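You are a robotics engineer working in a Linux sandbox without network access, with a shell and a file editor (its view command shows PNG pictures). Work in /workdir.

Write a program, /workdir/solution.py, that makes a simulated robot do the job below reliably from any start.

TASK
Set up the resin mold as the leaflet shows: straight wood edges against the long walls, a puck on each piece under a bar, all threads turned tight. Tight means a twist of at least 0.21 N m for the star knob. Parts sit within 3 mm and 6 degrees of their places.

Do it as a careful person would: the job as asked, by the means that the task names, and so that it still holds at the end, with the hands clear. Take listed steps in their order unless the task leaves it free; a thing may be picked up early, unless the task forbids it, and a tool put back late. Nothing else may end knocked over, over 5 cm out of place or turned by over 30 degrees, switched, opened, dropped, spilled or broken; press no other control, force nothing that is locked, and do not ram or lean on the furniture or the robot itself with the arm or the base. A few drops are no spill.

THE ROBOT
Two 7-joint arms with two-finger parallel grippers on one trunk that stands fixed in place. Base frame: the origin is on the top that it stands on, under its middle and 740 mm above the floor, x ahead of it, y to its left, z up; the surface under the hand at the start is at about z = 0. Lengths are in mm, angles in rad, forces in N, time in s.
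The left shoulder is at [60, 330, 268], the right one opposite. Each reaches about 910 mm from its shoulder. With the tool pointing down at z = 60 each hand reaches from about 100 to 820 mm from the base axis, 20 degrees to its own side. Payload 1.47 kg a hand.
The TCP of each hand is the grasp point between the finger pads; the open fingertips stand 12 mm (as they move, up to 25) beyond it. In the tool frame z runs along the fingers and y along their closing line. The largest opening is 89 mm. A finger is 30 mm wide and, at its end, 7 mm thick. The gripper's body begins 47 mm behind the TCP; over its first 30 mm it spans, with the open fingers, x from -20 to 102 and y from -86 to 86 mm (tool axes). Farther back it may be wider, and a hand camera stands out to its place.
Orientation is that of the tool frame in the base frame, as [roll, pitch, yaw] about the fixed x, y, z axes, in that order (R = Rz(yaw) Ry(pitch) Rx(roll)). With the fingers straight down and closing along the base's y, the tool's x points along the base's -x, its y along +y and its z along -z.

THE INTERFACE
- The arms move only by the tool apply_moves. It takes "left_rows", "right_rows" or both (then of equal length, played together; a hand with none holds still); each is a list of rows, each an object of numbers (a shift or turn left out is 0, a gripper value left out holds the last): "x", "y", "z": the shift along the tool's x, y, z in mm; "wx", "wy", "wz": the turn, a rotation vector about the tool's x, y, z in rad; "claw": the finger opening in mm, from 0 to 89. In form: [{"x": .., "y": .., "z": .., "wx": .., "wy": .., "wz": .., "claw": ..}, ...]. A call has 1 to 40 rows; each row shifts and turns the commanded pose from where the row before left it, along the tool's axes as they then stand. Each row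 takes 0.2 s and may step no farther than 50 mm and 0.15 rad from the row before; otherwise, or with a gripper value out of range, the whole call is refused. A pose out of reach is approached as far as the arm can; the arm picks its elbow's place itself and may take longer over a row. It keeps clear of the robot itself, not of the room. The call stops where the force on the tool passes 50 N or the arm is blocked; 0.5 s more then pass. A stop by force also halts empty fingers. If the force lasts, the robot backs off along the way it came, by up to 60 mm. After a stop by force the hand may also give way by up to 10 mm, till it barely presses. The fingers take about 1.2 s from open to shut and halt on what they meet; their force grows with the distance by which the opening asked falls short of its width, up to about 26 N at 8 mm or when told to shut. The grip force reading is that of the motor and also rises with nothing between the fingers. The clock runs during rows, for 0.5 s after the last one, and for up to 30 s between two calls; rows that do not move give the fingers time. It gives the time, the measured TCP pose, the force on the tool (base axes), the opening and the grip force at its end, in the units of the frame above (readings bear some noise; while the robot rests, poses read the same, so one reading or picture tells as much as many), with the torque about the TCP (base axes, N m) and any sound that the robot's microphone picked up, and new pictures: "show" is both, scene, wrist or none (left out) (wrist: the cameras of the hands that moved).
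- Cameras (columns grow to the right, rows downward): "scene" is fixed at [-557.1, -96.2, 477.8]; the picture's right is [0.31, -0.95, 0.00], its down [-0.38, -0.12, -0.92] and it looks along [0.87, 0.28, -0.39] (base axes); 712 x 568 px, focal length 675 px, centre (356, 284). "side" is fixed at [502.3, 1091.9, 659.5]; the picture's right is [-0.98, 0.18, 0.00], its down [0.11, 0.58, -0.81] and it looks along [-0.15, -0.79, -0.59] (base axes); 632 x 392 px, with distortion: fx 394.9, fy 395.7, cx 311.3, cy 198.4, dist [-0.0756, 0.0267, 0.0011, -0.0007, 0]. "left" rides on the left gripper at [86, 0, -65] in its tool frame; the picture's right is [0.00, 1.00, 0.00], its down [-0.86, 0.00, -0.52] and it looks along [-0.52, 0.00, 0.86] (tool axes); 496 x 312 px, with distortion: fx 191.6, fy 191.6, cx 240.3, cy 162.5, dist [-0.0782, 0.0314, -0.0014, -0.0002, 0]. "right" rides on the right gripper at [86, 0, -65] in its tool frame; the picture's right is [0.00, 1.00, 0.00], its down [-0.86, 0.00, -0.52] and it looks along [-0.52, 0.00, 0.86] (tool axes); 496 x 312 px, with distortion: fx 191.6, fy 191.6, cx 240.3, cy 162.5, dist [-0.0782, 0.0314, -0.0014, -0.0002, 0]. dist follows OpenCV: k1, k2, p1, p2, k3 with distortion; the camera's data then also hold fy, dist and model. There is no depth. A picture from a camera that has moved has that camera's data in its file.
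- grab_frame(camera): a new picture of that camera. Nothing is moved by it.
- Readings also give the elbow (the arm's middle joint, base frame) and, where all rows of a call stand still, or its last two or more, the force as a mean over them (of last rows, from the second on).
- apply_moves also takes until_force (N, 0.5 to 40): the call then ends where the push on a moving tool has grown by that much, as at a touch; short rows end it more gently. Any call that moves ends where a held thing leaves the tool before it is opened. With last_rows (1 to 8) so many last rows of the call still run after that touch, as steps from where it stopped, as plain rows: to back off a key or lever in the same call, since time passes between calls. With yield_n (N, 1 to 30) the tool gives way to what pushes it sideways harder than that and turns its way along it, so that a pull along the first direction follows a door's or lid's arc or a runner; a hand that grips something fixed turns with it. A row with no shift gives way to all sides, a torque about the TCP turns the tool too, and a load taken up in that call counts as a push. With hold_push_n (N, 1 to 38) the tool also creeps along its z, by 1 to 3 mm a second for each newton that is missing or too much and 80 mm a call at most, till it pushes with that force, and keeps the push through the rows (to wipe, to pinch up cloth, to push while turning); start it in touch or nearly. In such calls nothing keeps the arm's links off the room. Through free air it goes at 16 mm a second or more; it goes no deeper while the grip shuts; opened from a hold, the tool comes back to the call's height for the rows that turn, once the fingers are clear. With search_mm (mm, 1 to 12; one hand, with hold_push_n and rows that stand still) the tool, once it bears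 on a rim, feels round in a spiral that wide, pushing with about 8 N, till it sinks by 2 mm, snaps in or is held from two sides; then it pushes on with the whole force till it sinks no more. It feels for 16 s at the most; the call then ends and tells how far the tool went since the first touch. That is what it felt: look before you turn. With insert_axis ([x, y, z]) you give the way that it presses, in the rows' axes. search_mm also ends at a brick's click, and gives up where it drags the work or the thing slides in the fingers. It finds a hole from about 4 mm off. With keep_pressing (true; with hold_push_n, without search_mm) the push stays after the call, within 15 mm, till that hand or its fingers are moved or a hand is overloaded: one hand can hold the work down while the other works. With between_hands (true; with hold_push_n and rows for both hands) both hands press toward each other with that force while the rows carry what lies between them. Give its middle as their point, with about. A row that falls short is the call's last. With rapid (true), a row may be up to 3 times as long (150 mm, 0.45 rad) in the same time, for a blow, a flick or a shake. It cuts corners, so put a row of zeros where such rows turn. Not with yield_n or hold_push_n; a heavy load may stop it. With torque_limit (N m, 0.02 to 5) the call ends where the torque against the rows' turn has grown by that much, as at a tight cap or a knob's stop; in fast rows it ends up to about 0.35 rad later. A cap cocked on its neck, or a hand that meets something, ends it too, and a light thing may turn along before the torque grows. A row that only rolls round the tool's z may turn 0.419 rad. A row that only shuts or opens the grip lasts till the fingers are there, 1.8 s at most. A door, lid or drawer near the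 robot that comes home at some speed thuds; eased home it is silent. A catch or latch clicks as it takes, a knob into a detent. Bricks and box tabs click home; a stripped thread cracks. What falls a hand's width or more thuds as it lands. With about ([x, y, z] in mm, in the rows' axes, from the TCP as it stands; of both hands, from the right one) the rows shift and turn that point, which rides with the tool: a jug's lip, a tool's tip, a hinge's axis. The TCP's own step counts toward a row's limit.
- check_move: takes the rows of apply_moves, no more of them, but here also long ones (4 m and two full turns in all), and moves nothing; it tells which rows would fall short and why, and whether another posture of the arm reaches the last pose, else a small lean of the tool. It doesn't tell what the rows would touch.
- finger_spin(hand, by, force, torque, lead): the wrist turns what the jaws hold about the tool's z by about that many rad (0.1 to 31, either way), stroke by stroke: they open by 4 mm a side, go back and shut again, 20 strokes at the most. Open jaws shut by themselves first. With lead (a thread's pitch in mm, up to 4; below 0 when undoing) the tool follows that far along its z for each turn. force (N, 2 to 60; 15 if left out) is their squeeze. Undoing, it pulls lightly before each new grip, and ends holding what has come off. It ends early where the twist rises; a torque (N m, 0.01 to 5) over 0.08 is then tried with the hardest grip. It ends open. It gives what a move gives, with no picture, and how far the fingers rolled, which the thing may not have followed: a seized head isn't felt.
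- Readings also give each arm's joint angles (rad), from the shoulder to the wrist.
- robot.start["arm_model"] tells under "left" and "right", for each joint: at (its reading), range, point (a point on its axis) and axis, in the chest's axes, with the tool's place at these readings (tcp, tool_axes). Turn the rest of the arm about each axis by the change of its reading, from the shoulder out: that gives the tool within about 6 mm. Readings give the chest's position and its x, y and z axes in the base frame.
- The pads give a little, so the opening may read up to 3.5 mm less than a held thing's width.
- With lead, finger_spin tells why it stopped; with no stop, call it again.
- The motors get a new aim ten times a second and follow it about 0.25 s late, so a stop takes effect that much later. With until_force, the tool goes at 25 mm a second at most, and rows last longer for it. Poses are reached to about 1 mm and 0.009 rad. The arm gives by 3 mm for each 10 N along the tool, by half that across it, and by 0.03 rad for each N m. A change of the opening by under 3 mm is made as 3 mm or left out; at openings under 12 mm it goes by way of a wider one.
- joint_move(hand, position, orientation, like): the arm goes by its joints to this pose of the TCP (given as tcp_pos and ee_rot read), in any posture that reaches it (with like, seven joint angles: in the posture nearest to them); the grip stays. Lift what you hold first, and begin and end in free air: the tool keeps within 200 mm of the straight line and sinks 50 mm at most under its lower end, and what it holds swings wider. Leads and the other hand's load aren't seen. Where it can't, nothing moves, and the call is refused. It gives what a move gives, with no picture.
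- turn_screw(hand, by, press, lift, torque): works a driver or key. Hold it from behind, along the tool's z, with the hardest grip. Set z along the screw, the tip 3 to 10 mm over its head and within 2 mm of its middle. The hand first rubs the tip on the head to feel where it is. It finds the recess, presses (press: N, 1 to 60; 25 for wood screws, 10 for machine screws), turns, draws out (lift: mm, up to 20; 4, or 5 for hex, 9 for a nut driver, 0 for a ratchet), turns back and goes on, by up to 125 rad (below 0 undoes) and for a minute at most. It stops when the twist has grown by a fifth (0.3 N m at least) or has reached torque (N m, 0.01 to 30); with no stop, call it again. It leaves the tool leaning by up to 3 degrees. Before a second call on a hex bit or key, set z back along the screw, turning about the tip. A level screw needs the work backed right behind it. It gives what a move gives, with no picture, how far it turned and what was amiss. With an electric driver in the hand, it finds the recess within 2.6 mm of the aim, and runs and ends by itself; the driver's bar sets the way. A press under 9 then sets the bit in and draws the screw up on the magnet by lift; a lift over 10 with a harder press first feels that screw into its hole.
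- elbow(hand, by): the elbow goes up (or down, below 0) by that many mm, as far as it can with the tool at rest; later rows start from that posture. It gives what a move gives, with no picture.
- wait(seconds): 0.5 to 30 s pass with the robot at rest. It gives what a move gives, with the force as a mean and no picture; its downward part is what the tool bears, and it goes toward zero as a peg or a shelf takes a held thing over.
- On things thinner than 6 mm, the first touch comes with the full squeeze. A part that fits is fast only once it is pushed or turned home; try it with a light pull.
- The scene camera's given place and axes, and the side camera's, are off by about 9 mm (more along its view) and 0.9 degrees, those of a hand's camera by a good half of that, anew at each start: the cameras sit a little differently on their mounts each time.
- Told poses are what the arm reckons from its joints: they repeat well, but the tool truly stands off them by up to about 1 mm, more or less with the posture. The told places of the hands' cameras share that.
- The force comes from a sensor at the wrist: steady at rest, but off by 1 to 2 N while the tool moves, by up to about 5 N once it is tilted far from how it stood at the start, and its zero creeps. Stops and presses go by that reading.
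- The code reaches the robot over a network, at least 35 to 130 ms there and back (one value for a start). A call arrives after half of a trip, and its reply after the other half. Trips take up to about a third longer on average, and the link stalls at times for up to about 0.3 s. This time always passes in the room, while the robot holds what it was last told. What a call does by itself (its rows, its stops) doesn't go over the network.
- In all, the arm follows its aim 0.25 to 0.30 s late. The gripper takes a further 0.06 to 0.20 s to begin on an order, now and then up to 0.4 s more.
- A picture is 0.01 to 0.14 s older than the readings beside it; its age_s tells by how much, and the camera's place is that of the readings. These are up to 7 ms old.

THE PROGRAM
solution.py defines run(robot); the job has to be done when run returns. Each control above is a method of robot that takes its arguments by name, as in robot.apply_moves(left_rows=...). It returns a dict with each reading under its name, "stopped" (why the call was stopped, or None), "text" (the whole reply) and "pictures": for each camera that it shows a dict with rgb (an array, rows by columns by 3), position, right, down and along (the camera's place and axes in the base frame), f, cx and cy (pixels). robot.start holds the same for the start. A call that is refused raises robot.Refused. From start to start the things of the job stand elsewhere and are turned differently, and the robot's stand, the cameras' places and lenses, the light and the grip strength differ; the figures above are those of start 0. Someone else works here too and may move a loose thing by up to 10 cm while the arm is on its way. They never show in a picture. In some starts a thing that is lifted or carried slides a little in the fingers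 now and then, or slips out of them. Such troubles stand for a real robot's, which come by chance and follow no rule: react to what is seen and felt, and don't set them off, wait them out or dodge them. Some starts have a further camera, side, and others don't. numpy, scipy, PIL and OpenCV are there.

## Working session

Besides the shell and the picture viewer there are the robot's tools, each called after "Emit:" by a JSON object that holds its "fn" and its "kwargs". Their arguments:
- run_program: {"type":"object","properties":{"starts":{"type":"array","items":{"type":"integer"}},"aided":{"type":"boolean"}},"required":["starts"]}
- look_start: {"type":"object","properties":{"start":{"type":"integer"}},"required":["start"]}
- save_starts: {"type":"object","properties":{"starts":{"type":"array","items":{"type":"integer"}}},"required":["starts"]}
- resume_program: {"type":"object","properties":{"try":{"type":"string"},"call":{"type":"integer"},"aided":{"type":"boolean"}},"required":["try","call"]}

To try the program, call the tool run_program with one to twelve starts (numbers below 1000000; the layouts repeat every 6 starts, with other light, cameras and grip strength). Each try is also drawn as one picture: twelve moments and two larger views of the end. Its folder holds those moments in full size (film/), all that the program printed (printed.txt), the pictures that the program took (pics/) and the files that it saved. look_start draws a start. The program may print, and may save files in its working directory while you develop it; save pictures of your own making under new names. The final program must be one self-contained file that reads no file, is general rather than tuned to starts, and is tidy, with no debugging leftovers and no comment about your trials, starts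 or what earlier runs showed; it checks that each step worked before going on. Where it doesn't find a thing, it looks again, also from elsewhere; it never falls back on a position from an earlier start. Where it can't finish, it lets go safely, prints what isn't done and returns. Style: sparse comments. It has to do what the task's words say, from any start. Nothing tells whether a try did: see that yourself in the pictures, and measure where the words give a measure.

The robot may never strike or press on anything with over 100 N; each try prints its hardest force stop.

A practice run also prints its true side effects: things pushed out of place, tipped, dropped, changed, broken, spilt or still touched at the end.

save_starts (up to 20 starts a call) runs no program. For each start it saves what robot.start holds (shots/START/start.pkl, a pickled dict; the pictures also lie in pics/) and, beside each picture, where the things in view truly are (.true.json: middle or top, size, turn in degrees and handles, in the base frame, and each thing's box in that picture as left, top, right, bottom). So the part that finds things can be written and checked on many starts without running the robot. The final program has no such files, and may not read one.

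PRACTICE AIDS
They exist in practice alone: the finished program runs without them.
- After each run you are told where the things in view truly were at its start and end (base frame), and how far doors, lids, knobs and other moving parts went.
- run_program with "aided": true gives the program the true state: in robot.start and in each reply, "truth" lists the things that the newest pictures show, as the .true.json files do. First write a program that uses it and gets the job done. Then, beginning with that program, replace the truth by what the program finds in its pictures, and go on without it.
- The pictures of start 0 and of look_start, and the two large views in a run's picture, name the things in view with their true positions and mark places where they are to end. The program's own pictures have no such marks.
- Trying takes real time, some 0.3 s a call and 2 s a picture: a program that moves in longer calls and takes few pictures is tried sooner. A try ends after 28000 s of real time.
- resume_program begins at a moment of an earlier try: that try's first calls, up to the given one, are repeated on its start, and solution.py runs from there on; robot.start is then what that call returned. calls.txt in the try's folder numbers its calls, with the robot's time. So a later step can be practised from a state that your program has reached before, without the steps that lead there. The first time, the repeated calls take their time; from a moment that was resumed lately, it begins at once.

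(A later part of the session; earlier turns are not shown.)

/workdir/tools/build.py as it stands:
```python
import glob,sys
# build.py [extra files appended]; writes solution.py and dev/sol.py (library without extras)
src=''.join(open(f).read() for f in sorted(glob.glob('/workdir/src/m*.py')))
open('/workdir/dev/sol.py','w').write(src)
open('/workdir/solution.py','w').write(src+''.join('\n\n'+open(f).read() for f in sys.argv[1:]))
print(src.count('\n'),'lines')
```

```bash
cd /workdir; cat src/m5_arm.py
```

```text
# ---------------------------------------------------------------- arms

AXES = ("x", "y", "z", "wx", "wy", "wz")
SWEEP = np.array([1, 1, 0.7, 0.7, 0.5, 0.5, 0.2])  # how far each joint moves the arm
BARRED = 999.0  # cost of a posture that is not to be tried again


def tool_pose(p, yaw, tilt=0.0):
    """Fingers down, the camera toward yaw and raised by tilt."""
    return frame(rz(yaw) @ DOWN @ ry(tilt), p)


class Arm:
    def __init__(self, robot, name):
        self.robot, self.name = robot, name
        self.chain = Chain(robot.start, name)
        self.mount = np.zeros(6)
        self.bias = np.zeros(3)  # of the read position, against that told with pictures
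        self.green = np.array([115.0, 140.0, 112.0])
        self.world = self.other = self.held = self.in_hand = self.grip = None
        self.shunned = []  # postures that led to trouble
        self.read(robot.start)

    def read(self, reply, expected=None):
        """Takes in the readings. The aim is an estimate of the commanded pose, from which rows count."""
        self.q = np.array(reply[f"{self.name}_joint angles"])
        self.pose = frame(Rot.from_euler("xyz", reply[f"{self.name}_ee_rot"]).as_matrix(),
                          reply[f"{self.name}_tcp_pos"] - self.bias)
        miss = np.zeros(6) if expected is None else between(self.pose, expected)
        self.aim = self.pose @ twist(miss / 2 * (norm(miss[:3]) < 3))
        self.opening = float(np.clip(reply[f"{self.name}_gripper_width"], 0, OPEN))
        self.force = np.array(reply[f"{self.name}_wrist_force"])
        if self.held and (self.opening < self.grip - 5 or "left the tool" in str(reply["stopped"])):
            part, self.held = self.held, None
            part.sure = False
            raise Trouble(f"the {part.kind.name} slipped out")
        return reply

    # Planning

    def hand_gap(self, T, opening, skip=()):
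        balls = hand_balls(opening)
        P = apply(T, balls[:, :3])
        return (np.minimum(self.world.distance(P, skip), self.world.body_distance(P)) - balls[:, 3]).min()

    def outer_balls(self):
        balls = hand_balls(self.opening)
        balls = np.r_[balls[balls[:, 3] > 9], [(0, s * (self.opening / 2 + 4), z, 16) for s in (1, -1) for z in (8, -15)]]
        if self.held is None:
            return balls
        kind = self.held.kind
        r = max(kind.half[1], kind.height / 2) * 1.15
        x = np.linspace(-1, 1, 1 + int(kind.half[0] / 12)) * max(kind.half[0] - r / 2, 0) * bool(kind.ways)
        P = apply(self.in_hand, np.c_[x, 0 * x, 0 * x + kind.height / 2])
        return np.r_[balls, np.c_[P, 0 * x + r]]

    def gaps(self, Q, hand=False, other=False):
        """Clearances of the arm's links in each posture; on request also of the hand, and from the other arm."""
        balls = self.outer_balls()
        C, r = self.chain.balls(Q, balls)
        link = np.r_[self.chain.link, np.full(len(balls), 6)]
        free = (link > 0) & (hand | (link < 6))
        world = np.minimum(self.world.distance(C[:, free], (self.held,)), C[:, free, 2]) - r[free]
        gaps = [np.where(mine, world, 999) for mine in (link[free] < 6, link[free] == 6)]
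        if hand:
            gaps.append(self.world.body_distance(C[:, link == 6]) - r[link == 6] + 12)
        for near, far in ((link < 2, link > 4), (link == 3, link > 5)):
            gaps.append(ball_gaps(C[:, far], r[far], C[:, near], r[near]))
        if other:
            gaps.append(ball_gaps(C, r, *self.other.chain.balls(self.other.q[None], self.other.outer_balls())))
        return np.stack([gap.min(1) for gap in gaps], 1)

    def gap(self, Q, hand=False, other=False):
        return self.gaps(Q, hand, other).min(1)

    def apart(self, Q, others):
        """For each posture of the other arm, its least clearance from this arm in the postures Q."""
        C, r = self.chain.balls(Q, self.outer_balls())
        D, s = self.other.chain.balls(others, self.other.outer_balls())
        return np.array([ball_gaps(C, r, d[None], s).min() for d in D])

    def parks(self):
        """Free postures with the hand drawn in high, in the sector where the arm is now."""
        turns = np.arange(-2.6, 1.5, 0.25)
        Q = np.array([[self.chain.folded(radius, 325) + [turn, 0, 0, 0, 0, 0, np.clip(self.q[6], -1.5, 1.5)]
                       for radius in (230, 320)] for turn in turns])
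        free = self.gap(Q.reshape(-1, 7), True).reshape(-1, 2) > 25
        sectors = ndimage.label(free.any(1))[0]
        x, y, _ = self.pose[:3, 3] - self.chain.shoulder
        own = sectors[np.argmin(abs(turns - self.chain.sign[0] * np.arctan2(y, x)) + 9 * (sectors == 0))]
        return Q[free & (sectors == own)[:, None]]

    def strain(self, Q):
        """Cost of postures that are near a joint's end, near a singularity or far from the present one."""
        weakest = np.linalg.svd(self.chain.jacobian(Q)[0], compute_uv=False)[:, -1]
        elbow = self.chain.frames(Q)[1] - self.chain.shoulder
        return (3 * np.maximum(0, 0.6 - self.chain.slack(Q)) + 8 * np.maximum(0, 0.3 - weakest)
                + (297 - elbow[:, 2]) / 150 + 0.3 * Q[:, 2] ** 2 + 2 * (Q[:, 5] < 0) + 0.1 * norm(Q - self.q)
                + self.dread(Q))

    def dread(self, Q):
        return sum(np.where(norm(Q - q) < 0.3, BARRED, 3 * np.exp(-2 * norm(Q - q) ** 2)) for q in self.shunned)

    def trace(self, Q, poses):
        """The postures along straight moves through the poses, and the least clearance on the way."""
        track = [Q]
        for A, B in zip(poses, poses[1:]):
            v = between(A, B)
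            for t in np.linspace(0, 1, 2 + int(norm(v[:3]) / 35 + norm(v[3:]) / 0.3))[1:]:
                track.append(self.chain.follow(track[-1], A @ twist(v * t)))
        track = np.array(track)
        gap = self.gap(track.reshape(-1, 7)).reshape(len(track), -1).min(0)
        smooth = (self.chain.slack(track).min(0) > 0.2) & (abs(np.diff(track, axis=0, prepend=Q[None])).max((0, 2)) < 0.45)
        arrived = norm(self.chain.frames(track[-1])[3] - poses[-1][:3, 3]) < 1
        return track, np.where(smooth & arrived, gap, -99)

    def station(self, poses, other=False):
        """The best posture at poses[0] for going on through the rest, as (cost, track), or None."""
        Q = self.chain.postures(poses[0])
        if not len(Q) or not len(self.chain.postures(poses[-1], 40)):
            return None
        Q = Q[self.chain.frames(Q)[1][:, 2] > 250]
        if not len(Q):
            return None
        gap = self.gap(Q, other=other)
        cost = self.strain(Q) + crowding(gap)
        Q = Q[np.argsort(np.where(gap > 10, cost, np.inf))[:(gap > 10).sum()][:48:4]]
        if not len(Q):
            return None
        track, gap = self.trace(Q, poses)
        cost = np.where(gap > 10, self.strain(Q) + crowding(gap), np.inf)
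        return (cost.min(), track[:, cost.argmin()]) if cost.min() < BARRED else None

    def route(self, goal):
        """Postures to pass through on the way to the goal, or None."""
        ends = np.array([self.q, goal])
        floor = self.gaps(ends, True, True) - 3
        most_tilt = max(self.chain.frames(ends)[4][:, 2, 2].max() + 0.3, -0.4 if self.held else 0.5)

        def free(Q):
            margin = (floor + 50 * norm((Q[:, None] - ends) * SWEEP)[..., None]).min(1).clip(max=15)
            return ((self.gaps(Q, True, True) > margin).all(1) & (self.chain.slack(Q) > 0.1)
                    & (self.chain.frames(Q)[4][:, 2, 2] < most_tilt))

        def passable(a, b):
            Q = np.linspace(a, b, 3 + int(26 * abs(b - a) @ SWEEP))
            p = self.chain.frames(Q)[3]
            straight = norm(p - np.linspace(p[0], p[-1], len(p))).max() < 150
            return straight and p[:, 2].min() > min(p[0, 2], p[-1, 2]) - 35 and free(Q[1:-1]).all()

        if passable(*ends):
            return [goal]
        seeds = [ends]
        for _ in range(5):
            seeds.append(np.array([self.chain.follow(q, at(z=50) @ self.chain.pose(q)) for q in seeds[-1]]))
        seeds = np.array(seeds)
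        near = np.r_[seeds[1:].reshape(-1, 7), self.samples(seeds, 100, 0.2, np.random.default_rng(0))]
        near = near[free(near)]
        return (shortest(np.r_[ends, near], passable, 60)
                or shortest(np.r_[ends, self.explore(seeds, free)], passable, 900))

    def samples(self, seeds, count, noise, rng):
        """Postures between those near the start and near the goal, and drawn-in ones."""
        t = rng.uniform(-0.1, 1.1, (count, 7)) * 0.4 + rng.uniform(0, 0.6, (count, 1))
        a, b = (seeds[rng.integers(len(seeds), size=count), k] for k in (0, 1))
        Q = a + t * (b - a)
        for q in Q[::3]:
            q[:6] = self.chain.folded(*rng.uniform((200, 260), (420, 400)))[:6] + np.eye(6)[0] * (q[0] + q[2] * np.cos(q[1]))
        return Q + rng.normal(size=(count, 7)) * rng.uniform(0, noise, (count, 1))

    def explore(self, seeds, free):
        """Grows a tree from each end, and returns the postures along the branches where they meet."""
        rng = np.random.default_rng(1)
        trees = [([q], [0]) for q in seeds[0]]

        def grow(nodes, parents, targets):
            known = np.array(nodes)
            gap = norm((targets[:, None] - known) * SWEEP)
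            start, length = gap.argmin(1), gap.min(1)
            t = np.minimum(1, np.arange(1, 15) * 0.04 / (length[:, None] + 1e-9))
            Q = known[start, None] + t[..., None] * (targets - known[start])[:, None]
            steps = np.cumprod(free(Q.reshape(-1, 7)).reshape(t.shape), 1).sum(1)
            moved = np.nonzero(steps > 1)[0]
            nodes += list(Q[moved, steps[moved] - 1])
            parents += list(start[moved])
            return len(known) + np.arange(len(moved)), moved, t[moved, steps[moved] - 1] == 1

        for turn in range(160):
            own, other = trees[turn % 2], trees[1 - turn % 2]
            fresh = grow(*own, self.samples(seeds, 20, 0.3 + turn / 40, rng))[0]
            for _ in range(4):
                if not len(fresh):
                    break
                tips, moved, met = grow(*other, np.array(own[0])[fresh])
                fresh = fresh[moved]
                if met.any():
                    way = []
                    for (nodes, parents), i in ((own, fresh[met][0]), (other, tips[met][0])):
                        while i:
                            way += list(np.linspace(nodes[i], nodes[parents[i]], 2, endpoint=False))
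                            i = parents[i]
                    return np.array(way)
        return np.zeros((0, 7))

    # Moving

    @contextmanager
    def at_risk(self, q):
        """The posture is shunned from now on, unless the block ends well."""
        self.shunned.append(q)
        yield
        self.shunned.pop()

    def call(self, control, **arguments):
        try:
            return getattr(self.robot, control)(**arguments)
        except self.robot.Refused as error:
            raise Trouble(f"{control} was refused: {error}") from error

    def rows(self, rows, **options):
        reply = self.call("apply_moves", **{f"{self.name}_rows": rows}, **options)
        expected = reduce(np.matmul, [twist([row.get(k, 0) for k in AXES]) for row in rows], self.aim)
        self.read(reply, None if reply["stopped"] else expected)
        return reply

    def steps(self, poses, size):
        rows = []
        for A, B, step in zip((self.aim, *poses), poses, np.broadcast_to(size, len(poses))):
            v = between(A, B)
            count = max(1, int(np.ceil(max(norm(v[:3]) / step, norm(v[3:]) / 0.12))))
            v /= count
            rows += [dict(zip(AXES, [*Rot.from_rotvec(-i * v[3:]).apply(v[:3]).tolist(), *v[3:].tolist()]))
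                     for i in range(count)]
        return rows

    def reaches(self, *poses):
        return "fall short" not in self.call("check_move", **{f"{self.name}_rows": self.steps(poses, 20)})["text"]

    def move(self, *poses, size=25.0, **options):
        """Goes straight through the poses, in steps of the given sizes; returns why it stopped early, or None."""
        rows = self.steps(poses, size)
        for i in range(0, len(rows), 40):
            stopped = self.rows(rows[i:i + 40], **options)["stopped"]
            if stopped:
                return stopped
        return None

    def glide(self, *poses, size=25.0, **options):
        stopped = self.move(*poses, size=size, **options)
        if stopped or norm(between(self.pose, poses[-1])[:3]) > 4:
            raise Trouble(f"the {self.name} arm did not arrive: {stopped}")

    def rise(self):
        if self.pose[2, 3] < 140:
            self.glide(raised(self.aim, 10), raised(self.aim, 150 - self.aim[2, 3]), size=(5, 15))

    def claw(self, opening):
        self.rows([{"claw": float(opening)}, {}])

    def travel(self, goal):
        if (goal == self.q).all():
            return
        with self.at_risk(goal):
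            for _ in range(3):
                for q in self.route(goal) or ():
                    self.swing(q)
                    if abs(self.q - q).max() > 0.35:
                        break
                if norm(between(self.pose, self.chain.pose(goal)) * [1, 1, 1, 100, 100, 100]) < 5:
                    return
            raise Trouble(f"the {self.name} arm finds no free way")

    def swing(self, q):
        T = self.chain.pose(q)
        reply = self.read(self.call("joint_move", hand=self.name, position=T[:3, 3].tolist(), like=q.tolist(),
                                    orientation=Rot.from_matrix(T[:3, :3]).as_euler("xyz").tolist()))
        if reply["stopped"]:
            raise Trouble(f"the {self.name} arm was stopped: {reply['stopped']}")

    def look(self):
        view = View(self.rows([{}], show="wrist")["pictures"][self.name], self)
        self.bias += 0.3 * (self.pose - view.tool)[:3, 3]
        return view


def crowding(gap):
    return (np.maximum(0, 50 - gap) / 20) ** 2


def shortest(Q, passable, budget):
    """The shortest way from Q[0] to Q[1] over the other postures; only promising steps are checked."""
    length = norm((Q[:, None] - Q) * SWEEP)
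    length = 0.3 + length + 0.15 * length ** 2
    checked = {}
    while len(checked) < budget:
        parent = dijkstra(length, indices=0, return_predecessors=True)[1]
        if parent[1] < 0:
            break
        path = [1]
        while path[0]:
            path.insert(0, parent[path[0]])
        for i, j in zip(path, path[1:]):
            if (i, j) not in checked:
                checked[i, j] = passable(Q[i], Q[j])
            if not checked[i, j]:
                length[i, j] = length[j, i] = 0
                break
        else:
            return list(Q[path[1:]])
    return None
```

```bash
cd /workdir; sed -n 1,380p src/m6_job.py
```

```text
# ---------------------------------------------------------------- grasps

HOVER = 105.0  # height of a carried part's underside, and of empty fingertips
THREAD = 6.5  # way of a knob from where its thread takes to its seat, in as many turns
TORQUE = 0.32  # N m
WOOD_GAP = 18.0  # room for a finger between a wall and a piece of wood
ENTRY = {LONG: STUD_TOP, CROSS: 55, WALNUT: 55, MAPLE: 55, PUCK: 55, BAR: STUD_TOP, KNOB: STUD_TOP}

# Per kind: offset of the best grip, heights of the fingertips above its underside, greatest tilt for fitting it.
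GRIPS = {LONG: (0, (18, 27), 0.3), CROSS: (0, (18, 27), 0.3), WALNUT: (10, (11,), 0.3), MAPLE: (-10, (11,), 0.3),
         PUCK: (0, (3.5,), 0.6), BAR: (0, (2,), 0.3), KNOB: (0, (6,), 0)}


class Grasp:
    """A tool pose in a part's frame."""

    def __init__(self, kind, offset, flip, tilt, low, play):
        middle, lows, most_tilt = GRIPS[kind]
        y = kind.points[abs(kind.points[:, 0] - middle - offset) < 15, 1]
        self.width = np.ptp(y) + 2 * (kind is KNOB)
        self.opening = self.width + 2 * play
        tips = (middle + offset, (y.max() + y.min()) / 2, low + 15 * np.sin(abs(tilt)))
        self.pose = tool_pose(tips, flip, tilt) @ at(z=-reach_of_tips(self.width))
        self.holds = kind.ways or tips[2] - offset * np.tan(tilt) < kind.height - 5
        self.fits = 0 <= tilt <= most_tilt and abs(offset) <= 0.26 * kind.half[0]
        self.cost = 4 * abs(offset) / kind.half[0] + 4 * abs(tilt) + (low != lows[0]) + (6 - play) / 3


def grasps(kind):
    offsets = np.array([0, -0.125, 0.125, -0.25, 0.25, -0.45, 0.45]) * kind.half[0] if kind.ways else (0, -5, 5, -9, 9)
    if kind in WOOD:
        offsets = np.r_[offsets[:3], np.array([-34, -20, 20, 34]) - GRIPS[kind][0]]
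    flips = (0, np.pi) if kind.ways == 1 else (0,)
    options = itertools.product(offsets, flips, (0, 0.26, 0.52, 0.75, -0.35), GRIPS[kind][1], (6, 3))
    return sorted((g for g in (Grasp(kind, *option) for option in options) if g.holds), key=lambda g: g.cost)


def presses(kind):
    """Costs and tool poses that set the shut fingertips on a part's top."""
    for yaw, tilt in itertools.product(np.arange(24) * np.pi / 12, (0, 0.3, -0.3, 0.52, -0.52)):
        if kind.ways:
            spots = [kind.half * (x, y) for x in (0, -0.8, 0.8) for y in (0, -0.4, 0.4)]
        else:
            spots = [x * rz(yaw)[:2, 0] for x in (0, -7, 7, -14, 14)]
        for spot in spots:
            tips = tool_pose((*spot, kind.height + 12 * abs(tilt)), yaw, tilt)
            yield 5 * abs(tilt) + norm(spot / kind.half), tips @ at(z=-reach_of_tips(0))


def finishing_grips(kind):
    """Costs and tool poses about a knob on its stud, or about a piece of wood together with its wall."""
    if kind is KNOB:
        return [(0, turn @ tool_pose((0, 0, 9 + reach_of_tips(31)), 0)) for turn in kind.turns()]
    return [(4 * tilt, tool_pose((GRIPS[kind][0], -LONG.half[1], 17 + 15 * np.sin(tilt)), flip, tilt)
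             @ at(z=-reach_of_tips(OPEN))) for flip in (0, np.pi) for tilt in (0, 0.26)]


def sweep(q):
    """The postures of a wrist that turns a knob."""
    return [np.r_[q[:6], turn] for turn in np.linspace(-2.5, 2.5, 6)]


def raised(T, by):
    return at(z=by) @ T


class Stop:
    """Where a hand takes or leaves a part: the part's pose and the arm's postures from above it down to it."""

    def __init__(self, cost, pose, track, thing):
        self.cost, self.pose, self.track, self.thing = cost, pose, track, thing


def cheapest(stops):
    return min(filter(None, stops), key=lambda s: s.cost, default=None)


# ---------------------------------------------------------------- the job

class Job:
    def __init__(self, robot):
        self.robot = robot
        self.arms = [Arm(robot, name) for name in ("left", "right")]
        self.world = World([arm.chain.shoulder for arm in self.arms])
        for arm, other in zip(self.arms, self.arms[::-1]):
            arm.world, arm.other = self.world, other
        self.active = self.arms[0]
        self.views = []
        self.ways_in = {}
        self.way_back = None
        self.grasps = {kind: grasps(kind) for kind in GRIPS}

    # Getting about

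    def parking(self, arm, postures):
        """Where the other arm may wait while this one goes through the postures, the best place first."""
        other = arm.other
        way = np.concatenate([np.linspace(a, b, 5) for a, b in zip([arm.q, *postures[:-1]], postures)])
        Q = np.r_[other.q[None], other.parks()]
        moving = np.arange(len(Q)) > 0
        outside = np.maximum(0, -self.world.lookup(self.world.inset, other.chain.frames(Q)[3], -200))
        needed, now = arm.apart(np.array(postures), Q), arm.apart(arm.q[None], Q)
        cost = (crowding(arm.apart(way, Q) / 3) + 2 * crowding(needed) + outside / 100
                + 0.3 * norm(Q - other.q) + (crowding(other.gap(Q, True)) + 1 + other.dread(Q)) * moving)
        return [Q[i] for i in np.argsort(cost) if needed[i] > 10 and (now[i] > 25 or not i)]

    def go(self, arm, goal, later=(), retreat=True):
        other = arm.other
        for park in self.parking(arm, [goal, *later])[:4]:
            was, other.q = other.q, park
            possible = arm.route(goal)
            other.q = was
            if possible and ((park == was).all() or other.route(park)):
                other.travel(park)
                self.active = arm
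                return arm.travel(goal)
        for park in self.parking(other, [other.q])[1:2] if retreat else ():
            arm.travel(park)
            return self.go(arm, goal, later, False)
        arm.shunned.append(goal)
        raise Trouble(f"the {arm.name} arm finds no free way")

    def visit(self, options, parking=True):
        """Brings a hand to the cheapest of the (cost, arm, pose) options that it can reach."""
        best = None
        for cost, arm, T in sorted(options, key=lambda o: o[0]):
            if best and cost > best[0] - 0.5:
                break
            found = arm.station([T], other=not parking) if arm.hand_gap(T, arm.opening) > 25 else None
            if found and arm.gap(found[1], True, not parking)[0] > 20 and (not best or cost + found[0] < best[0]):
                best = cost + found[0], arm, found[1][0]
        if best is None:
            raise Trouble("there is no free pose to look from")
        if parking:
            self.go(best[1], best[2])
        else:
            best[1].travel(best[2])
        return best[1]

    # Looking

    def look(self, arm):
        self.views.append(arm.look())
        return self.views[-1]

    def look_at(self, point, distance=280, arms=None, heading=None):
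        options = []
        for arm, yaw, tilt, far in itertools.product(
                arms or self.arms, np.arange(12) * np.pi / 6, (0.5, 0.25, 0, -0.25), (1, 1.3)):
            R = tool_pose((0, 0, 0), yaw, tilt)
            camera = R @ CAMERA
            T = frame(R[:3, :3], np.r_[point[:2], 10] - camera[:3, 3] - far * distance * camera[:3, 2])
            aside = 0 if heading is None else 3 * (1 - np.cos(yaw - heading))
            options.append((4 * (0.5 - tilt) + 4 * (far - 1) + aside + (arm is not self.active), arm, T))
        return self.look(self.visit(options))

    def look_around(self, headings, spot):
        """Pictures from above everything, over table that has been seen."""
        for yaw, arm in itertools.product(headings, self.arms):
            self.world.map_table(self.views)
            side = np.sign(arm.chain.shoulder[1])
            places = grid((200, -80), (500, 400), 40).reshape(-1, 2)
            try:
                self.visit([(norm(p - spot) / 40, arm, tool_pose((p[0], side * p[1], 330), -side * yaw))
                            for p in places], parking=False)
            except Trouble:
                continue
            self.look(arm)

    def survey(self):
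        world = self.world
        for arm in self.arms:
            self.views.append(View(self.robot.start["pictures"][arm.name], arm))
            arm.claw(OPEN)
            if arm.pose[2, 3] < 325:
                arm.glide(raised(arm.pose, 330 - arm.pose[2, 3]))
        for spot in ((320, 160), (440, 80), (240, 280)):
            self.look_around(np.radians([150, 60, -30, -120]), spot)
            found = detect(self.views, BASE, ((-100, -900), (1000, 900)), lambda P: P[..., 2] < 0)
            if found and found[0][0] > 1.2:
                world.base = calibrate(self.views, found[0][1], self.arms)[0]
                world.leaflet = find_leaflet(self.views, world.base)
                if world.leaflet is not None:
                    break
        else:
            raise Trouble("the base or the leaflet was not found")
        if world.base[:2, 1] @ world.leaflet[:2, 1] < 0:
            world.base = world.base @ at(yaw=np.pi)
        self.update_parts()
        for arm in self.arms:
            for k, distance in enumerate((215, 260, 215, 260)):
                try:
                    self.look_at(world.base[:3, 3], distance, [arm], yaw_of(world.base) + k * np.pi / 2)
                except Trouble:
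                    continue
        world.base = calibrate(self.views, world.base, self.arms)[0]
        self.take_stock()

    def update_parts(self):
        """Keeps the parts that are certain, and seeks the others in the pictures at hand."""
        world = self.world
        world.parts = [p for p in world.parts if p.sure]
        if world.surveying:
            world.map_table(self.views)
        inside = world.cells[world.inset > 0]
        hints = []
        for kind, slots in STEPS:
            missing = len(slots) - sum(p.kind is kind for p in world.parts)
            for score, T in detect(self.views, kind, (inside.min(0), inside.max(0)), world.taken) if missing else ():
                if missing and score > 0.9 and world.taken(apply(T, lifted(kind.inside, 1))).mean() < 0.15:
                    world.parts.append(self.settle(kind, T))
                    missing -= 1
                elif missing:
                    hints.append(T[:2, 3])
        if world.surveying:
            world.map_clutter(self.views)
        return hints

    def settle(self, kind, T):
        """A detection refined in its best pictures."""
        def quality(view):
            return view.closeness(T[:2, 3]) * np.prod(shares(view, kind, T)[:2])

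        views = sorted(self.views, key=quality)[-3:]
        T = right_way_round(views, kind, T)
        part = Part(kind, fit_pose(views, kind, T, [3, 3, 0, 0, 0, 0.04 * bool(kind.ways)], (3, 2, 2))[0])
        part.sure = quality(views[-1]) > 0.4
        return part

    def take_stock(self, near=None):
        """Looks until every part has been seen from close by."""
        world, tried = self.world, []
        total = sum(len(slots) for _, slots in STEPS)
        for _ in range(30):
            hints = self.update_parts()
            spots = [p.pose[:2, 3] for p in world.parts if not p.sure]
            if len(world.parts) < total:
                cells = world.cells[::12, ::12][world.inset[::12, ::12] > 40]
                cells = cells[np.min([norm(cells - s[:2]) for s in world.shoulders], 0) < 850]
                spots += hints + sorted(cells, key=lambda c: norm(c - (world.base[:2, 3] if near is None else near)))
            spots = [s for s in spots if all(norm(s - t) > 110 for t in tried)]
            if not spots:
                break
            group = [p.pose[:2, 3] for p in world.parts if not p.sure and norm(p.pose[:2, 3] - spots[0]) < 200]
            tried.append((spots[0] + np.mean(group + spots[:1], 0)) / 2)
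            try:
                self.look_at(tried[-1])
            except Trouble:
                continue
        for part in world.parts:
            part.sure = True
        world.surveying = False

    # Planning

    def stop(self, arm, grip, pose, opening, thing, skip, extra=()):
        """Plans the way down to a grip on a part at the pose; extra tool poses must be reached afterwards."""
        T = pose @ grip
        if norm(T[:2, 3] - arm.chain.shoulder[:2]) > 950 or not len(arm.chain.postures(T, 40)):
            return None
        rise = HOVER - pose[2, 3]
        gap = min(arm.hand_gap(raised(T, h), opening, skip) for h in np.r_[0, 10, np.linspace(20, rise, 5)])
        if gap < 1 or arm.hand_gap(raised(T, rise), OPEN, skip) < 3:
            return None
        found = arm.station([raised(T, rise), T, *extra])
        if not found:
            return None
        cost, track = found
        near = norm(T[:2, 3] - arm.other.chain.shoulder[:2]) < 480
        apart = arm.apart(track[::2], arm.other.parks()).max(initial=0) if near else 99
        return Stop(cost + max(0, 5 - gap) / 2 + crowding(apart), pose, track, thing) if apart > 15 else None

    def take_stop(self, arm, grasp, parts):
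        return cheapest(self.stop(arm, grasp.pose, p.pose @ turn, grasp.opening, p, (p,))
                        for p in parts for turn in p.kind.turns())

    def leave_stop(self, arm, grasp, kind, slots):
        """The best way to one of the slots; remembered until something moves."""
        if (arm, grasp) not in self.ways_in:
            skip = [p for p in self.world.parts if p.kind is kind and not p.done]
            self.ways_in[arm, grasp] = cheapest(
                self.stop(arm, grasp.pose, self.world.base @ slot @ at(y=WOOD_GAP * (kind in WOOD)) @ turn,
                          grasp.width + 5, slot, skip) for slot in slots for turn in kind.turns())
        return self.ways_in[arm, grasp]

    def direct_plan(self, kind, parts, slots):
        """The cheapest way for one hand to take one of the parts straight to one of the slots."""
        best = None
        for grasp, arm in itertools.product(self.grasps[kind], self.arms):
            if best and grasp.cost > best[0] - 4:
                break
            leave = grasp.fits and self.leave_stop(arm, grasp, kind, slots)
            take = leave and self.take_stop(arm, grasp, parts)
            if take:
                cost = grasp.cost + take.cost + leave.cost + (arm is not self.active)
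                if not best or cost < best[0]:
                    best = cost, arm, grasp, take, leave
        return best

    def plan_from(self, part, pose, slots):
        was, part.pose = part.pose, pose
        plan = self.direct_plan(part.kind, [part], slots)
        part.pose = was
        return plan

    def free_spots(self, part):
        """Poses on bare table with room for the hand all round, the handiest first."""
        world, kind = self.world, part.kind
        cells = world.cells[::3, ::3][world.inset[::3, ::3] > 50]
        reach = np.array([norm(cells - s[:2]) for s in world.shoulders])
        cost = (norm(cells - part.pose[:2, 3]) + norm(cells - world.base[:2, 3])) / 400 + (np.maximum(0, abs(reach - 470) - 170).sum(0)) / 150
        ground = lifted(world.cells, 5)
        room = np.minimum(world.distance(ground, (part,)), world.inset)
        spots = []
        for yaw in np.arange(0, 2 * np.pi, np.pi / 6) if kind.ways else [0]:
            outline = lifted(rim(rectangle(*2 * kind.half), 12)[0], 0) @ rz(yaw).T
            least = world.lookup(room, lifted(cells, 0)[:, None] + outline, 0).min(1)
            turn = 0.3 * (1 - np.cos(yaw - yaw_of(part.pose)))
            spots += [(c + turn + max(0, 60 - g) / 30, at(*p, 0, yaw)) for c, g, p in zip(cost, least, cells) if g > 28]
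        return [T for _, T in sorted(spots, key=lambda s: s[0])]

    def fetch_plan(self, kind, parts, slots):
        """A way to move one of the parts to a spot from which it can go straight to a slot."""
        spots, best = {}, None
        takes = [(grasp, arm, self.take_stop(arm, grasp, [part]))
                 for grasp, arm, part in itertools.product(self.grasps[kind], self.arms, parts)]
        for grasp, arm, take in sorted((t for t in takes if t[2]), key=lambda t: t[0].cost + t[2].cost)[:12]:
            part, tested = take.thing, []
            if part not in spots:
                spots[part] = self.free_spots(part)
            for spot in spots[part][:600]:
                if len(tested) == 4 or (best and grasp.cost + take.cost > best[0] - 9.5):
                    break
                if any(norm(between(spot, T) * [1, 1, 1, 0, 0, 60]) < 70 for T in tested):
                    continue
                leave = cheapest(self.stop(arm, grasp.pose, spot @ turn, grasp.opening, None, (part,))
                                 for turn in kind.turns())
                if leave:
                    tested.append(spot)
                    onward = self.plan_from(part, spot, slots)
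                    cost = onward and grasp.cost + take.cost + leave.cost + onward[0]
                    if onward and (not best or cost < best[0]):
                        best = cost, arm, grasp, take, leave
        return best

    def drag_plan(self, kind, parts, slots):
        """A way to slide one of the parts, under the shut fingers, to where a hand has room to take it."""
        world, shifts = self.world, []
        for part, angle, length in itertools.product(parts, np.arange(24) * np.pi / 12, (40, 80)):
            shift = length * rz(angle)[:, 0]
            P = apply(part.pose, lifted(kind.points, 5)) + np.linspace(0, 1, 9)[:, None, None] * shift
            room = np.minimum(world.distance(P, (part,)), world.lookup(world.inset, P, 0)).min(1)
            if room.min() > min(room[0], 6) - 1:
                shifts.append((min(room[-1], 30) + min(world.body_distance(P[-1]).min(), 90) / 2, part, at(*shift)))
        shifts = sorted(shifts, key=lambda s: -s[0])[:8]
        hand_gap = self.active.hand_gap
        grips = {p: [(cost, grip) for cost, grip in presses(kind) if hand_gap(p.pose @ grip, 0, (p,)) > 1] for p in parts}
        for _, part, shift in sorted(shifts, key=lambda s: not self.plan_from(s[1], s[2] @ s[1].pose, slots)):
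            options = []
            for (cost, grip), arm in itertools.product(sorted(grips[part], key=lambda g: g[0]), self.arms):
                way = [at(*shift[:3, 3] * t) @ part.pose @ grip for t in (0.25, 0.5, 1)]
                if len(options) < 12 and min(hand_gap(T, 0, (part,)) for T in way) > 2:
                    stop = self.stop(arm, grip, part.pose, 0, part, (part,), [way[-1], raised(way[-1], HOVER)])
                    options += [(cost + stop.cost, arm, grip, stop, shift)] if stop else []
            if options:
                return min(options, key=lambda o: o[0])
        return None

    # Handling

    def confirm(self, part, view):
        """Measures a loose part anew; anything unexpected is trouble."""
        kind = part.kind
        seen, coloured, bare = shares(view, kind, part.pose)
        T, spread, count = fit_pose([view], kind, part.pose, [3, 3, 0, 0, 0, 0.04 * bool(kind.ways)], (8, 4, 2, 2))
        if shares(view, kind, T)[1] < 0.7 or count < 10:
            part.sure = False
            raise Trouble(f"the {kind.name} is not where it was")
```

```bash
cd /workdir; sed -n 380,720p src/m6_job.py; cat dev/x_run.py
```

```text
            raise Trouble(f"the {kind.name} is not where it was")
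        if not kind.ways:
            T = at(*T[:3, 3], yaw_of(part.pose))
        part.pose = T
        return T

    def approach(self, arm, grip, opening, stop, later=()):
        """Brings the hand close over a loose part, with the opening given; returns the grip's pose on the part."""
        part = stop.thing
        turn = inv(part.pose) @ stop.pose
        self.go(arm, stop.track[0], [*stop.track[1:], *later])
        if arm.opening < OPEN - 4:
            arm.claw(OPEN)
        view = self.look(arm)
        T = self.confirm(part, view) @ turn @ grip
        if right_way_round([view], part.kind, part.pose) is not part.pose:
            part.pose = part.pose @ at(yaw=np.pi)
            raise Trouble(f"the {part.kind.name} lies the other way round")
        arm.claw(opening)
        with arm.at_risk(stop.track[0]):
            if not arm.reaches(raised(T, 50), T):
                raise Trouble(f"the {arm.name} hand does not get down to the {part.kind.name}")
            arm.glide(raised(T, 50), raised(T, 36))
        return T

    def take(self, arm, grasp, stop, later):
        part = stop.thing
        turn = inv(part.pose) @ stop.pose
        self.approach(arm, grasp.pose, grasp.opening, stop, later)
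        T = self.confirm(part, self.look(arm)) @ turn @ grasp.pose
        with arm.at_risk(stop.track[0]):
            if arm.hand_gap(T, grasp.opening, (part,)) < 0:
                raise Trouble(f"there is no room for the fingers beside the {part.kind.name}")
            arm.glide(raised(T, 28), T, size=4, until_force=6)
            arm.claw(0)
            if not -4.5 < arm.opening - grasp.width < 2.5:
                raise Trouble(f"the {part.kind.name} was not gripped")
        part.pose = part.pose @ turn
        arm.held, arm.in_hand, arm.grip = part, inv(grasp.pose), arm.opening
        self.way_back = grasp, Stop(0, part.pose, stop.track, None)
        arm.glide(raised(T, 10), raised(T, HOVER), size=(5, 25))

    def drag(self, arm, grip, stop, shift):
        part = stop.thing
        T = self.approach(arm, grip, 0, stop)
        with arm.at_risk(stop.track[0]):
            arm.glide(raised(T, 12))
            if not arm.move(raised(T, -7), size=1.5, until_force=4) or arm.pose[2, 3] > T[2, 3] + 6:
                raise Trouble(f"the fingers did not come down on the {part.kind.name}")
            arm.move(raised(arm.aim, -2), size=1)
            log("drag", arm.force, between(T, arm.pose))
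            arm.move(shift @ arm.aim, size=4, until_force=10)
            log("dragged", arm.force, between(shift @ T, arm.pose))
            part.pose = at(*(arm.pose - T)[:2, 3]) @ part.pose
            arm.glide(raised(arm.aim, 10), raised(arm.aim, HOVER), size=(5, 25))
            arm.claw(OPEN)
            self.confirm(part, self.look(arm))

    def measure_held(self, arm, view):
        """Corrects the held part's pose in the hand: slightly, unless the picture shows that it slid."""
        kind, expected = arm.held.kind, view.tool @ arm.in_hand
        turns = np.r_[1, 1, 1, np.full(3, bool(kind.ways))]
        T, _, count = fit_pose([view], kind, expected, turns * [0.5, 0.4, 0.3, 0.002, 0.002, 0.004], (3, 2, 2), "all")
        slid, _, more = fit_pose([view], kind, expected, turns * [3, 0.5, 3, 0.004, 0.05, 0.008], (12, 6, 3, 2), "all")
        log("held", between(expected, T), count, between(expected, slid), more)
        moved = more > 1.3 * count + 3 and (kind.ways or norm(between(expected, slid)) > 2)
        arm.in_hand = inv(view.tool) @ (slid if moved else T)

    def measure_mold(self, view):
        """Refits the base and what sits loosely on its studs; tells whether the picture bears that out."""
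        world = self.world
        walls = [p for p in world.parts if p.kind in (LONG, BAR) and p.slot is not None]

        def model(y):
            T = world.base @ twist(y[:6])
            poses = [T @ p.slot @ at(dx, dy, 0, turn) for p, (dx, dy, turn) in zip(walls, y[6:].reshape(-1, 3))]
            return [(view, view.pose, pose) for pose in (T, *poses)]

        sigma = [1, 1, 0.5, 0.001, 0.001, 0.01] + [0.4, 0.4, 0.005] * len(walls)
        x, spread, count = robust_fit(model, len(sigma), [BASE] + [p.kind for p in walls], sigma, (6, 3, 2), "top")
        log("base", x[:6], count, spread[:2])
        if count < 40 or spread[:2].max() > 0.93:
            return False
        world.move_base(world.base @ at(x[0], x[1], 0, x[5]))
        for wall, (dx, dy, turn) in zip(walls, x[6:].reshape(-1, 3)):
            wall.pose = world.base @ wall.slot @ at(dx, dy, 0, turn)
        return True

    def place_of(self, kind, slot):
        """Where a slot is now; cross walls and wood go by the long walls."""
        T = self.world.base @ slot
        if kind not in (CROSS, *WOOD):
            return T
        ends = [apply(p.pose @ inv(p.slot), np.array([slot[0, 3], p.slot[1, 3], 0]))
                for p in self.world.parts if p.kind is LONG]
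        left, right = sorted(apply(inv(self.world.base), np.array(ends)).tolist(), key=lambda p: -p[1])
        x, y, _ = np.add(left, right) / 2
        return self.world.base @ at(x, y, 0, (right[0] - left[0]) / 136) @ at(-slot[0, 3]) @ slot

    def leave(self, arm, grasp, stop):
        """Sets the held part down in its slot, or on the table; where it does not go in, feels round for the place."""
        part, slot = arm.held, stop.thing
        kind, fitting = part.kind, slot is not None
        offset = inv(self.world.base @ slot) @ stop.pose if fitting else None
        entry = ENTRY[kind] - stop.pose[2, 3] if fitting else 0
        screwing = kind is KNOB and fitting
        later = [*stop.track[1:], *(sweep(stop.track[-1]) if screwing else ())]
        self.go(arm, stop.track[0], later)
        for attempt, nudge in enumerate([(0, 0), (0, 0), *circle(1.2, 6), *circle(2.2, 8)], not fitting):
            view = self.look(arm)
            self.measure_held(arm, view)
            if fitting and not self.measure_mold(view) and not attempt:
                if self.find_mold([arm]) > 4:
                    raise Trouble("the base was moved")
                self.go(arm, stop.track[0], later)
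            goal = self.place_of(kind, slot) @ offset if fitting else stop.pose
            T = goal @ at(*nudge) @ inv(arm.in_hand)
            log("off", between(raised(T, arm.pose[2, 3] - T[2, 3]), arm.pose))
            with arm.at_risk(stop.track[0]):
                if attempt == (not fitting) and not arm.reaches(raised(T, entry + 12), T):
                    raise Trouble(f"the {arm.name} hand does not get down with the {kind.name}")
            arm.move(raised(T, entry + 12), raised(T, entry + 4), size=(5, 2), until_force=6)
            if attempt and self.lower(arm, raised(T, THREAD * screwing)) < (3.5 if screwing else 10):
                break
            if attempt:
                arm.glide(raised(arm.aim, T[2, 3] + entry + 12 - arm.aim[2, 3]), size=8)
        else:
            raise Trouble(f"the {kind.name} did not go in")
        part.pose, part.slot, arm.held = goal, slot, None
        if screwing:
            self.tighten(arm)
        else:
            arm.claw(grasp.width + 5)
        self.inspect(arm, part, kind not in WOOD)

    def inspect(self, arm, part, finished):
        """Rises from a part that was let go, and measures whether it sits where it should."""
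        kind = part.kind
        arm.glide(raised(arm.aim, 10), raised(arm.aim, HOVER - part.pose[2, 3]), size=(5, 25))
        view = self.look(arm)
        if part.slot is None:
            self.confirm(part, view)
            return
        self.measure_mold(view)
        place, turns = self.place_of(kind, part.slot), bool(kind.ways)
        guess = place if finished else part.pose
        T, _, count = fit_pose([view], kind, guess, [2, 2, 0, 0, 0, 0.03 * turns], (6, 3, 2))
        high = between(guess, fit_pose([view], kind, guess, [1, 1, 3, 0, 0.03, 0.03 * turns], (6, 3, 2), "all")[0])
        off = between(place, T)
        log("free z", high)
        log("left at", off, count, np.array(shares(view, kind, T)))
        # Studs and grooves set the place of the rest, provided that they are down.
        aside = norm(off[:2]) if kind is PUCK else off[1] if kind in WOOD else 0
        error = max(aside, high[2] + abs(high[4]) * kind.half[0] / 2 - 1.5) - 0.4 * part.misfits
        part.done = finished and error < 1.8
        part.pose = place if part.done else T
        if finished and not part.done:
            part.misfits += 1
            log("misfit", error)
            if kind not in (KNOB, *WOOD):
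                part.slot = None

    def lower(self, arm, T):
        """Goes down as long as a light push gets it further; tells how far above T it ends."""
        for force in (5, 8, 10):
            drop = arm.aim[2, 3] - T[2, 3]
            marks = [max(drop - 8, 6), 6, -6] if drop > 6 else [-6]
            arm.move(*[raised(arm.aim, h - drop) for h in marks], size=(1.2, 4, 1.5)[-len(marks):], until_force=force)
            left = arm.pose[2, 3] - T[2, 3]
            log("left", left)
            if left < 2 or left > drop - 0.6 or (left < 10 and force > 5):
                break
        return left

    def finish(self, part):
        """Presses a piece of wood against its wall, or takes hold of a knob again to tighten it."""
        kind, mold = part.kind, [p for p in self.world.parts if p.slot is not None]
        place = self.place_of(kind, part.slot)
        options = [(cost + (arm is not self.active), arm, grip, self.stop(arm, grip, place, OPEN, part, mold))
                   for arm in self.arms for cost, grip in finishing_grips(kind)]
        options = [(cost + stop.cost, arm, grip, stop) for cost, arm, grip, stop in options if stop]
        if not options:
            raise Trouble(f"no hand gets to the {kind.name} on the mold")
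        arm, grip, stop = min(options, key=lambda o: o[0])[1:]
        self.go(arm, stop.track[0], sweep(stop.track[-1]) if kind is KNOB else stop.track[1:])
        arm.claw(OPEN if kind in WOOD else 45)
        if not self.measure_mold(self.look(arm)) and self.find_mold([arm]) > 4:
            raise Trouble("the base was moved")
        self.go(arm, stop.track[0])
        place = self.place_of(kind, part.slot)
        T = place @ grip
        with arm.at_risk(stop.track[0]):
            if kind is KNOB:
                self.retighten(arm, T)
            else:
                self.pinch(arm, T, between(place, part.pose)[1] * place[:3, 1], kind)
        self.inspect(arm, part, True)

    def pinch(self, arm, T, gap, kind):
        """Sets one finger behind a piece of wood and one outside its wall, and shuts the gap between the two."""
        span = 2 * kind.half[1] + 2 * LONG.half[1]
        start = at(*unit(gap) * max(0, norm(gap) + 3 - (OPEN - span) / 2)) @ T
        arm.glide(raised(start, 55))
        arm.glide(start, size=4, until_force=6)
        arm.move(T, size=2, until_force=10)
        arm.claw(0)
        log("pinch", arm.opening - span, arm.force)
        if not -4.5 < arm.opening - span < 1:
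            raise Trouble(f"the {kind.name} does not lie against its wall")
        arm.claw(span + 6)

    def retighten(self, arm, T):
        arm.glide(raised(T, 30))
        arm.glide(T, size=4, until_force=6)
        arm.read(arm.call("finger_spin", hand=arm.name, by=-2, lead=-1.0))
        arm.claw(0)
        self.tighten(arm)

    def tighten(self, arm):
        """Runs the knob down in long strokes of the wrist, then turns it tight."""
        step, way = np.pi / 8, arm.chain.sign[6]
        for _ in range(int(2.5 * THREAD)):
            count = int((2.5 - way * arm.q[6]) / step)
            if count > 0 and arm.rows([{"wz": step}] * count, torque_limit=0.1)["stopped"]:
                break
            count = int((2.5 + way * arm.q[6]) / step) // 2 * 2
            arm.rows([{"claw": 40.0}, {"z": count / 16}] + [{"wz": -step}] * count + [{"claw": 0.0}, {}])
            log("stroke", arm.pose[:3, 3], arm.q[6], arm.opening, arm.force)
        for _ in range(4):
            reply = arm.read(arm.call("finger_spin", hand=arm.name, by=12, torque=TORQUE, lead=1.0))
            log("spin", arm.pose[:3, 3], reply["stopped"], reply.get("fingers rolled"))
            if "torque asked" in str(reply["stopped"]):
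                return
        raise Trouble("the star knob did not get tight")

    def advance(self, kind, slots):
        """Moves one part of the kind onward."""
        world = self.world
        parts = [p for p in world.parts if p.kind is kind and not p.done]
        for part in parts:
            if part.slot is not None:
                return self.finish(part)
        parts = [p for p in parts if p.pose[2, 3] > 5] or parts
        self.ways_in = {}
        plan = self.direct_plan(kind, parts, slots)
        ways_in = any(self.ways_in.values())
        plan = plan or (ways_in and self.fetch_plan(kind, parts, slots))
        if plan:
            arm, grasp, take, leave = plan[1:]
            log(kind.name, arm.name, take.pose[:2, 3].round(), "->", leave.pose[:2, 3].round(), "slot" if leave.thing is not None else "spot",
                  round(grasp.cost, 1), round(take.cost, 1), round(leave.cost, 1), take.track[-1], leave.track[-1])
            self.take(arm, grasp, take, leave.track[[0, -1]])
            return self.leave(arm, grasp, leave)
        plan = ways_in and self.drag_plan(kind, parts, slots)
        if plan:
            log("drag plan", plan[0], plan[1].name, plan[3].pose[:2, 3], plan[4][:2, 3], plan[3].track[-1])
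            return self.drag(*plan[1:])
        for arm in self.arms:
            arm.shunned.clear()
        raise Trouble(f"no hand can bring a {kind.name} to its place")

    def find_mold(self, arms=None):
        """Seeks the mold about its last place, and tells how far it has moved."""
        world, was = self.world, self.world.base
        view = self.look_at(world.base[:3, 3], 330, arms)
        found = detect([view], BASE, (world.base[:2, 3] - 290, world.base[:2, 3] + 290), lambda P: P[..., 2] < 0, "solid")
        for score, T in found[:1]:
            if T[:2, 0] @ world.base[:2, 0] < 0:
                T = T @ at(yaw=np.pi)
            fits = [fit_pose([view], BASE, guess, [8, 8, 0, 0, 0, 0.05], (8, 4, 2), "top") for guess in (world.base, T)]
            log("mold", score, [f[2] for f in fits], between(world.base, max(fits, key=lambda f: f[2])[0]))
            world.move_base(max(fits, key=lambda f: f[2])[0])
        return norm(between(was, world.base) * [1, 1, 1, 0, 0, 100])

    def recover(self):
        """Puts back what is held, lifts the hand clear, and finds the mold and the parts near the hand anew."""
        arm = self.active
        if arm.held:
            arm.rise()
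            self.leave(arm, *self.way_back)
        near = arm.pose[:2, 3]
        arm.claw(min(OPEN, arm.opening + 5))
        arm.rise()
        arm.claw(OPEN)
        self.views = []
        self.look(arm)
        self.find_mold()
        for part in self.world.parts:
            if part.slot is None and norm(part.pose[:2, 3] - near) < 220:
                part.sure = False
        self.take_stock(near)

    def open_slots(self, slots):
        return [s for s in slots if not any(p.slot is s and p.done for p in self.world.parts)]

    def work(self):
        troubled = False
        for kind, slots in STEPS:
            for arm in self.arms:
                arm.shunned.clear()
            for _ in range(4 * len(slots) + 8):
                if not self.open_slots(slots):
                    break
                try:
                    if troubled:
                        self.recover()
                    troubled = False
                    log("@")
                    self.advance(kind, self.open_slots(slots))
                except (Trouble, ValueError) as trouble:
                    log("trouble", trouble)
                    print(f"Trying again: {trouble}")
                    troubled = True
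            if self.open_slots(slots):
                raise Trouble(f"a {kind.name} could not be fitted")

    def let_go(self):
        """Sets down what is still held, right where it is, and takes the hand clear."""
        arm = self.active
        if arm.held:
            arm.move(raised(arm.aim, -(arm.aim @ arm.in_hand)[2, 3] - 5), size=4, until_force=5)
            arm.held = None
        if arm.pose[2, 3] < 140:
            arm.claw(min(OPEN, arm.opening + 5))
            arm.rise()


def run(robot):
    job = Job(robot)
    try:
        job.survey()
        job.work()
    except (Trouble, ValueError) as trouble:
        print(f"Stopped: {trouble}")
    try:
        job.let_go()
    except Trouble as trouble:
        print(f"The hand may not be clear: {trouble}")
    missing = [f"{len(job.open_slots(slots))} x {kind.name}" for kind, slots in STEPS if job.open_slots(slots)]
    print("Not done: " + ", ".join(missing) if missing else "The mold is set up.")
_run,_Job=run,Job
def run(robot):
    import sys; sys.path.insert(0,'/workdir/dev')
    from rec import Rec
    import state
    resumed=robot.start['time_s']>0
    robot=Rec(robot); G=globals()
    def say(*a):
        robot.say(*a)
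        if a[0]=='@': state.dump(robot.job,G,f'state{robot.n}.pkl')
        if a[0]=='@' and not robot.w.get('told'):
            robot.w['told']=1; robot.say([(p.kind.name,*p.pose[:2,3].round().tolist()) for p in robot.job.world.parts],*[a.mount for a in robot.job.arms])
    def make(r):
        G['Job']=_Job
        if resumed:
            job=state.load(G,r,open('/workdir/dev/resume.txt').read().strip()); _Job.survey=lambda s:None
            for a in job.arms: a.read(r.start)
        else: job=_Job(r)
        r.job=job; return job
    G['log']=say; G['Job']=make
    try: _run(robot)
    finally: robot.save(); print('calls',robot.n,'time',round(robot.t))
```

```bash
cd /workdir; cat dev/state.py; cat dev/rec.py; sed -i 's/_Job.survey=lambda s:None/_Job.survey=lambda s:None; job.grasps={k:grasps(k) for k in GRIPS}; job.ways_in={}/' dev/x_run.py; echo /workdir/runs/023_start60/state193.pkl > dev/resume.txt; python tools/build.py dev/x_run.py; tail -5 runs/023_start60/log.txt; sed -n 190,196p runs/023_start60/calls.txt | cut -c1-200
```

```text
import pickle
def table(G,robot):
    t={k:v for k,v in G.items() if (isinstance(v,type) and v.__module__==G['__name__'] and k[0]!='_') or type(v).__name__=='Kind'}
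    t['robot']=robot
    for i,(k,slots) in enumerate(G['STEPS']):
        for j,s in enumerate(slots): t[f's{i}{j}']=s
    return t
def dump(job,G,path):
    ids={id(v):k for k,v in table(G,job.robot).items()}
    class P(pickle.Pickler):
        def persistent_id(s,o): return ids.get(id(o))
    views,job.views=job.views,[]
    with open(path,'wb') as f: P(f).dump(job)
    job.views=views
def load(G,robot,path):
    t=table(G,robot)
    class U(pickle.Unpickler):
        def persistent_load(s,k): return t[k]
    return U(open(path,'rb')).load()
import pickle, time, traceback
class Rec:
    """Dev wrapper: logs calls, keeps pictures."""
    def __init__(s, robot):
        s._r=robot; s.Refused=robot.Refused; s.start=dict(robot.start); s.log=[]; s.pics=[]; s.w={}; s.n=0
        if 'arm_model' not in s.start: s.start['arm_model']=pickle.load(open('/workdir/shots/0/start.pkl','rb'))['arm_model']
        s.t=s.start['time_s']; s.note(s.start); s.f=open('trace.txt','w')
    job=None; g=None
    def say(s,*a):
        import numpy as np
        def f(x):
            if isinstance(x,np.ndarray):
                if x.shape==(6,): return '['+' '.join(f'{v:.1f}' for v in x[:3])+'|'+' '.join(f'{v*1e3:.0f}' for v in x[3:])+']'
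                return '['+' '.join(f'{v:.4g}' for v in x.round(2).ravel())+']'
            return f'{x:.2f}' if isinstance(x,float) else str(x)
        s.g=s.g or open('log.txt','w')
        print(f'c{s.n} p{len(s.pics)-1}',*map(f,a),file=s.g,flush=True)
    def ctx(s):
        j=s.job
        if j is None: return None
        return dict(mount={a.name:a.mount.copy() for a in j.arms},green={a.name:a.green.copy() for a in j.arms},held={a.name:a.held and (a.held.kind.name,a.in_hand.copy()) for a in j.arms},
                    base=j.world.base,parts=[(p.kind.name,p.pose.copy(),p.slot) for p in j.world.parts],call=s.n+1,stack=[f.name for f in traceback.extract_stack()[-10:-4]])
    def note(s,r):
        s.t=r.get('time_s',s.t)
        for h in ('left','right'):
            if h+'_gripper_width' in r: s.w[h]=r[h+'_gripper_width']
            if h in (r.get('pictures') or {}): s.pics.append((h,r['pictures'][h],s.w.get(h,89),s.t,s.ctx()))
        if r.get('truth'): s.truth=r['truth']
    def __getattr__(s,name):
        def call(**k):
            t=time.time()
            try: r=getattr(s._r,name)(**k)
            except s.Refused as e:
                s.n+=1; print(s.n,'REFUSED',name,{a:b for a,b in k.items() if 'rows' not in a},e,file=s.f,flush=True); raise
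            s.note(r); s.n+=1; s.last=r
            h=k.get('hand') or k.get('camera') or ('left' if 'left_rows' in k else 'right' if 'right_rows' in k else '')
            opt={a:(len(b) if 'rows' in a and isinstance(b,list) else b) for a,b in k.items() if a not in('hand','position','orientation','like','camera')}
            line=f"{s.n} t={s.t:.1f} {name} {h} {opt} real={time.time()-t:.1f}"
            if h and h+'_tcp_pos' in r: line+=f" p={r[h+'_tcp_pos']} F={r[h+'_wrist_force']} T={r[h+'_torque']} w={r[h+'_gripper_width']} g={r[h+'_finger_force']} q={[round(v,2) for v in r[h+'_joint angles']]}"
            if 'like' in k: line+=f" like={[round(v,2) for v in k['like']]}"
            if r.get('stopped'): line+=f" STOP {r['stopped']}"
            if 'leant' in r.get('text','') or 'short' in r.get('text','') or name in('finger_spin',) or 'search_mm' in k or 'sound' in r.get('text','') or 'heard' in r.get('text',''): line+=' TEXT '+' | '.join(l for l in r['text'].splitlines() if not l.startswith(('left_','right_','chest','time_s')))
            print(line,file=s.f,flush=True)
            return r
        return call
    def save(s): pickle.dump(s.pics,open('pics.pkl','wb'))
1728 lines
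c397 p110 trouble the right arm did not arrive: None
c403 p112 mold 1.60 [46, 47] [0.0 -0.1 0.0|0 0 1]
c407 p114 @
c407 p114 drag plan 4.91 right [138.5 279.1] [-20.71 -77.27] [0.96 0.04 0.5 2.36 0.76 0.44 1.82]
c413 p115 trouble the right arm did not arrive: None
190 421.8 s apply_moves
191 423.8 s apply_moves
192 424.6 s apply_moves
193 432.5 s joint_move
194 435.3 s joint_move
195 436.7 s apply_moves
196 437.5 s apply_moves
```

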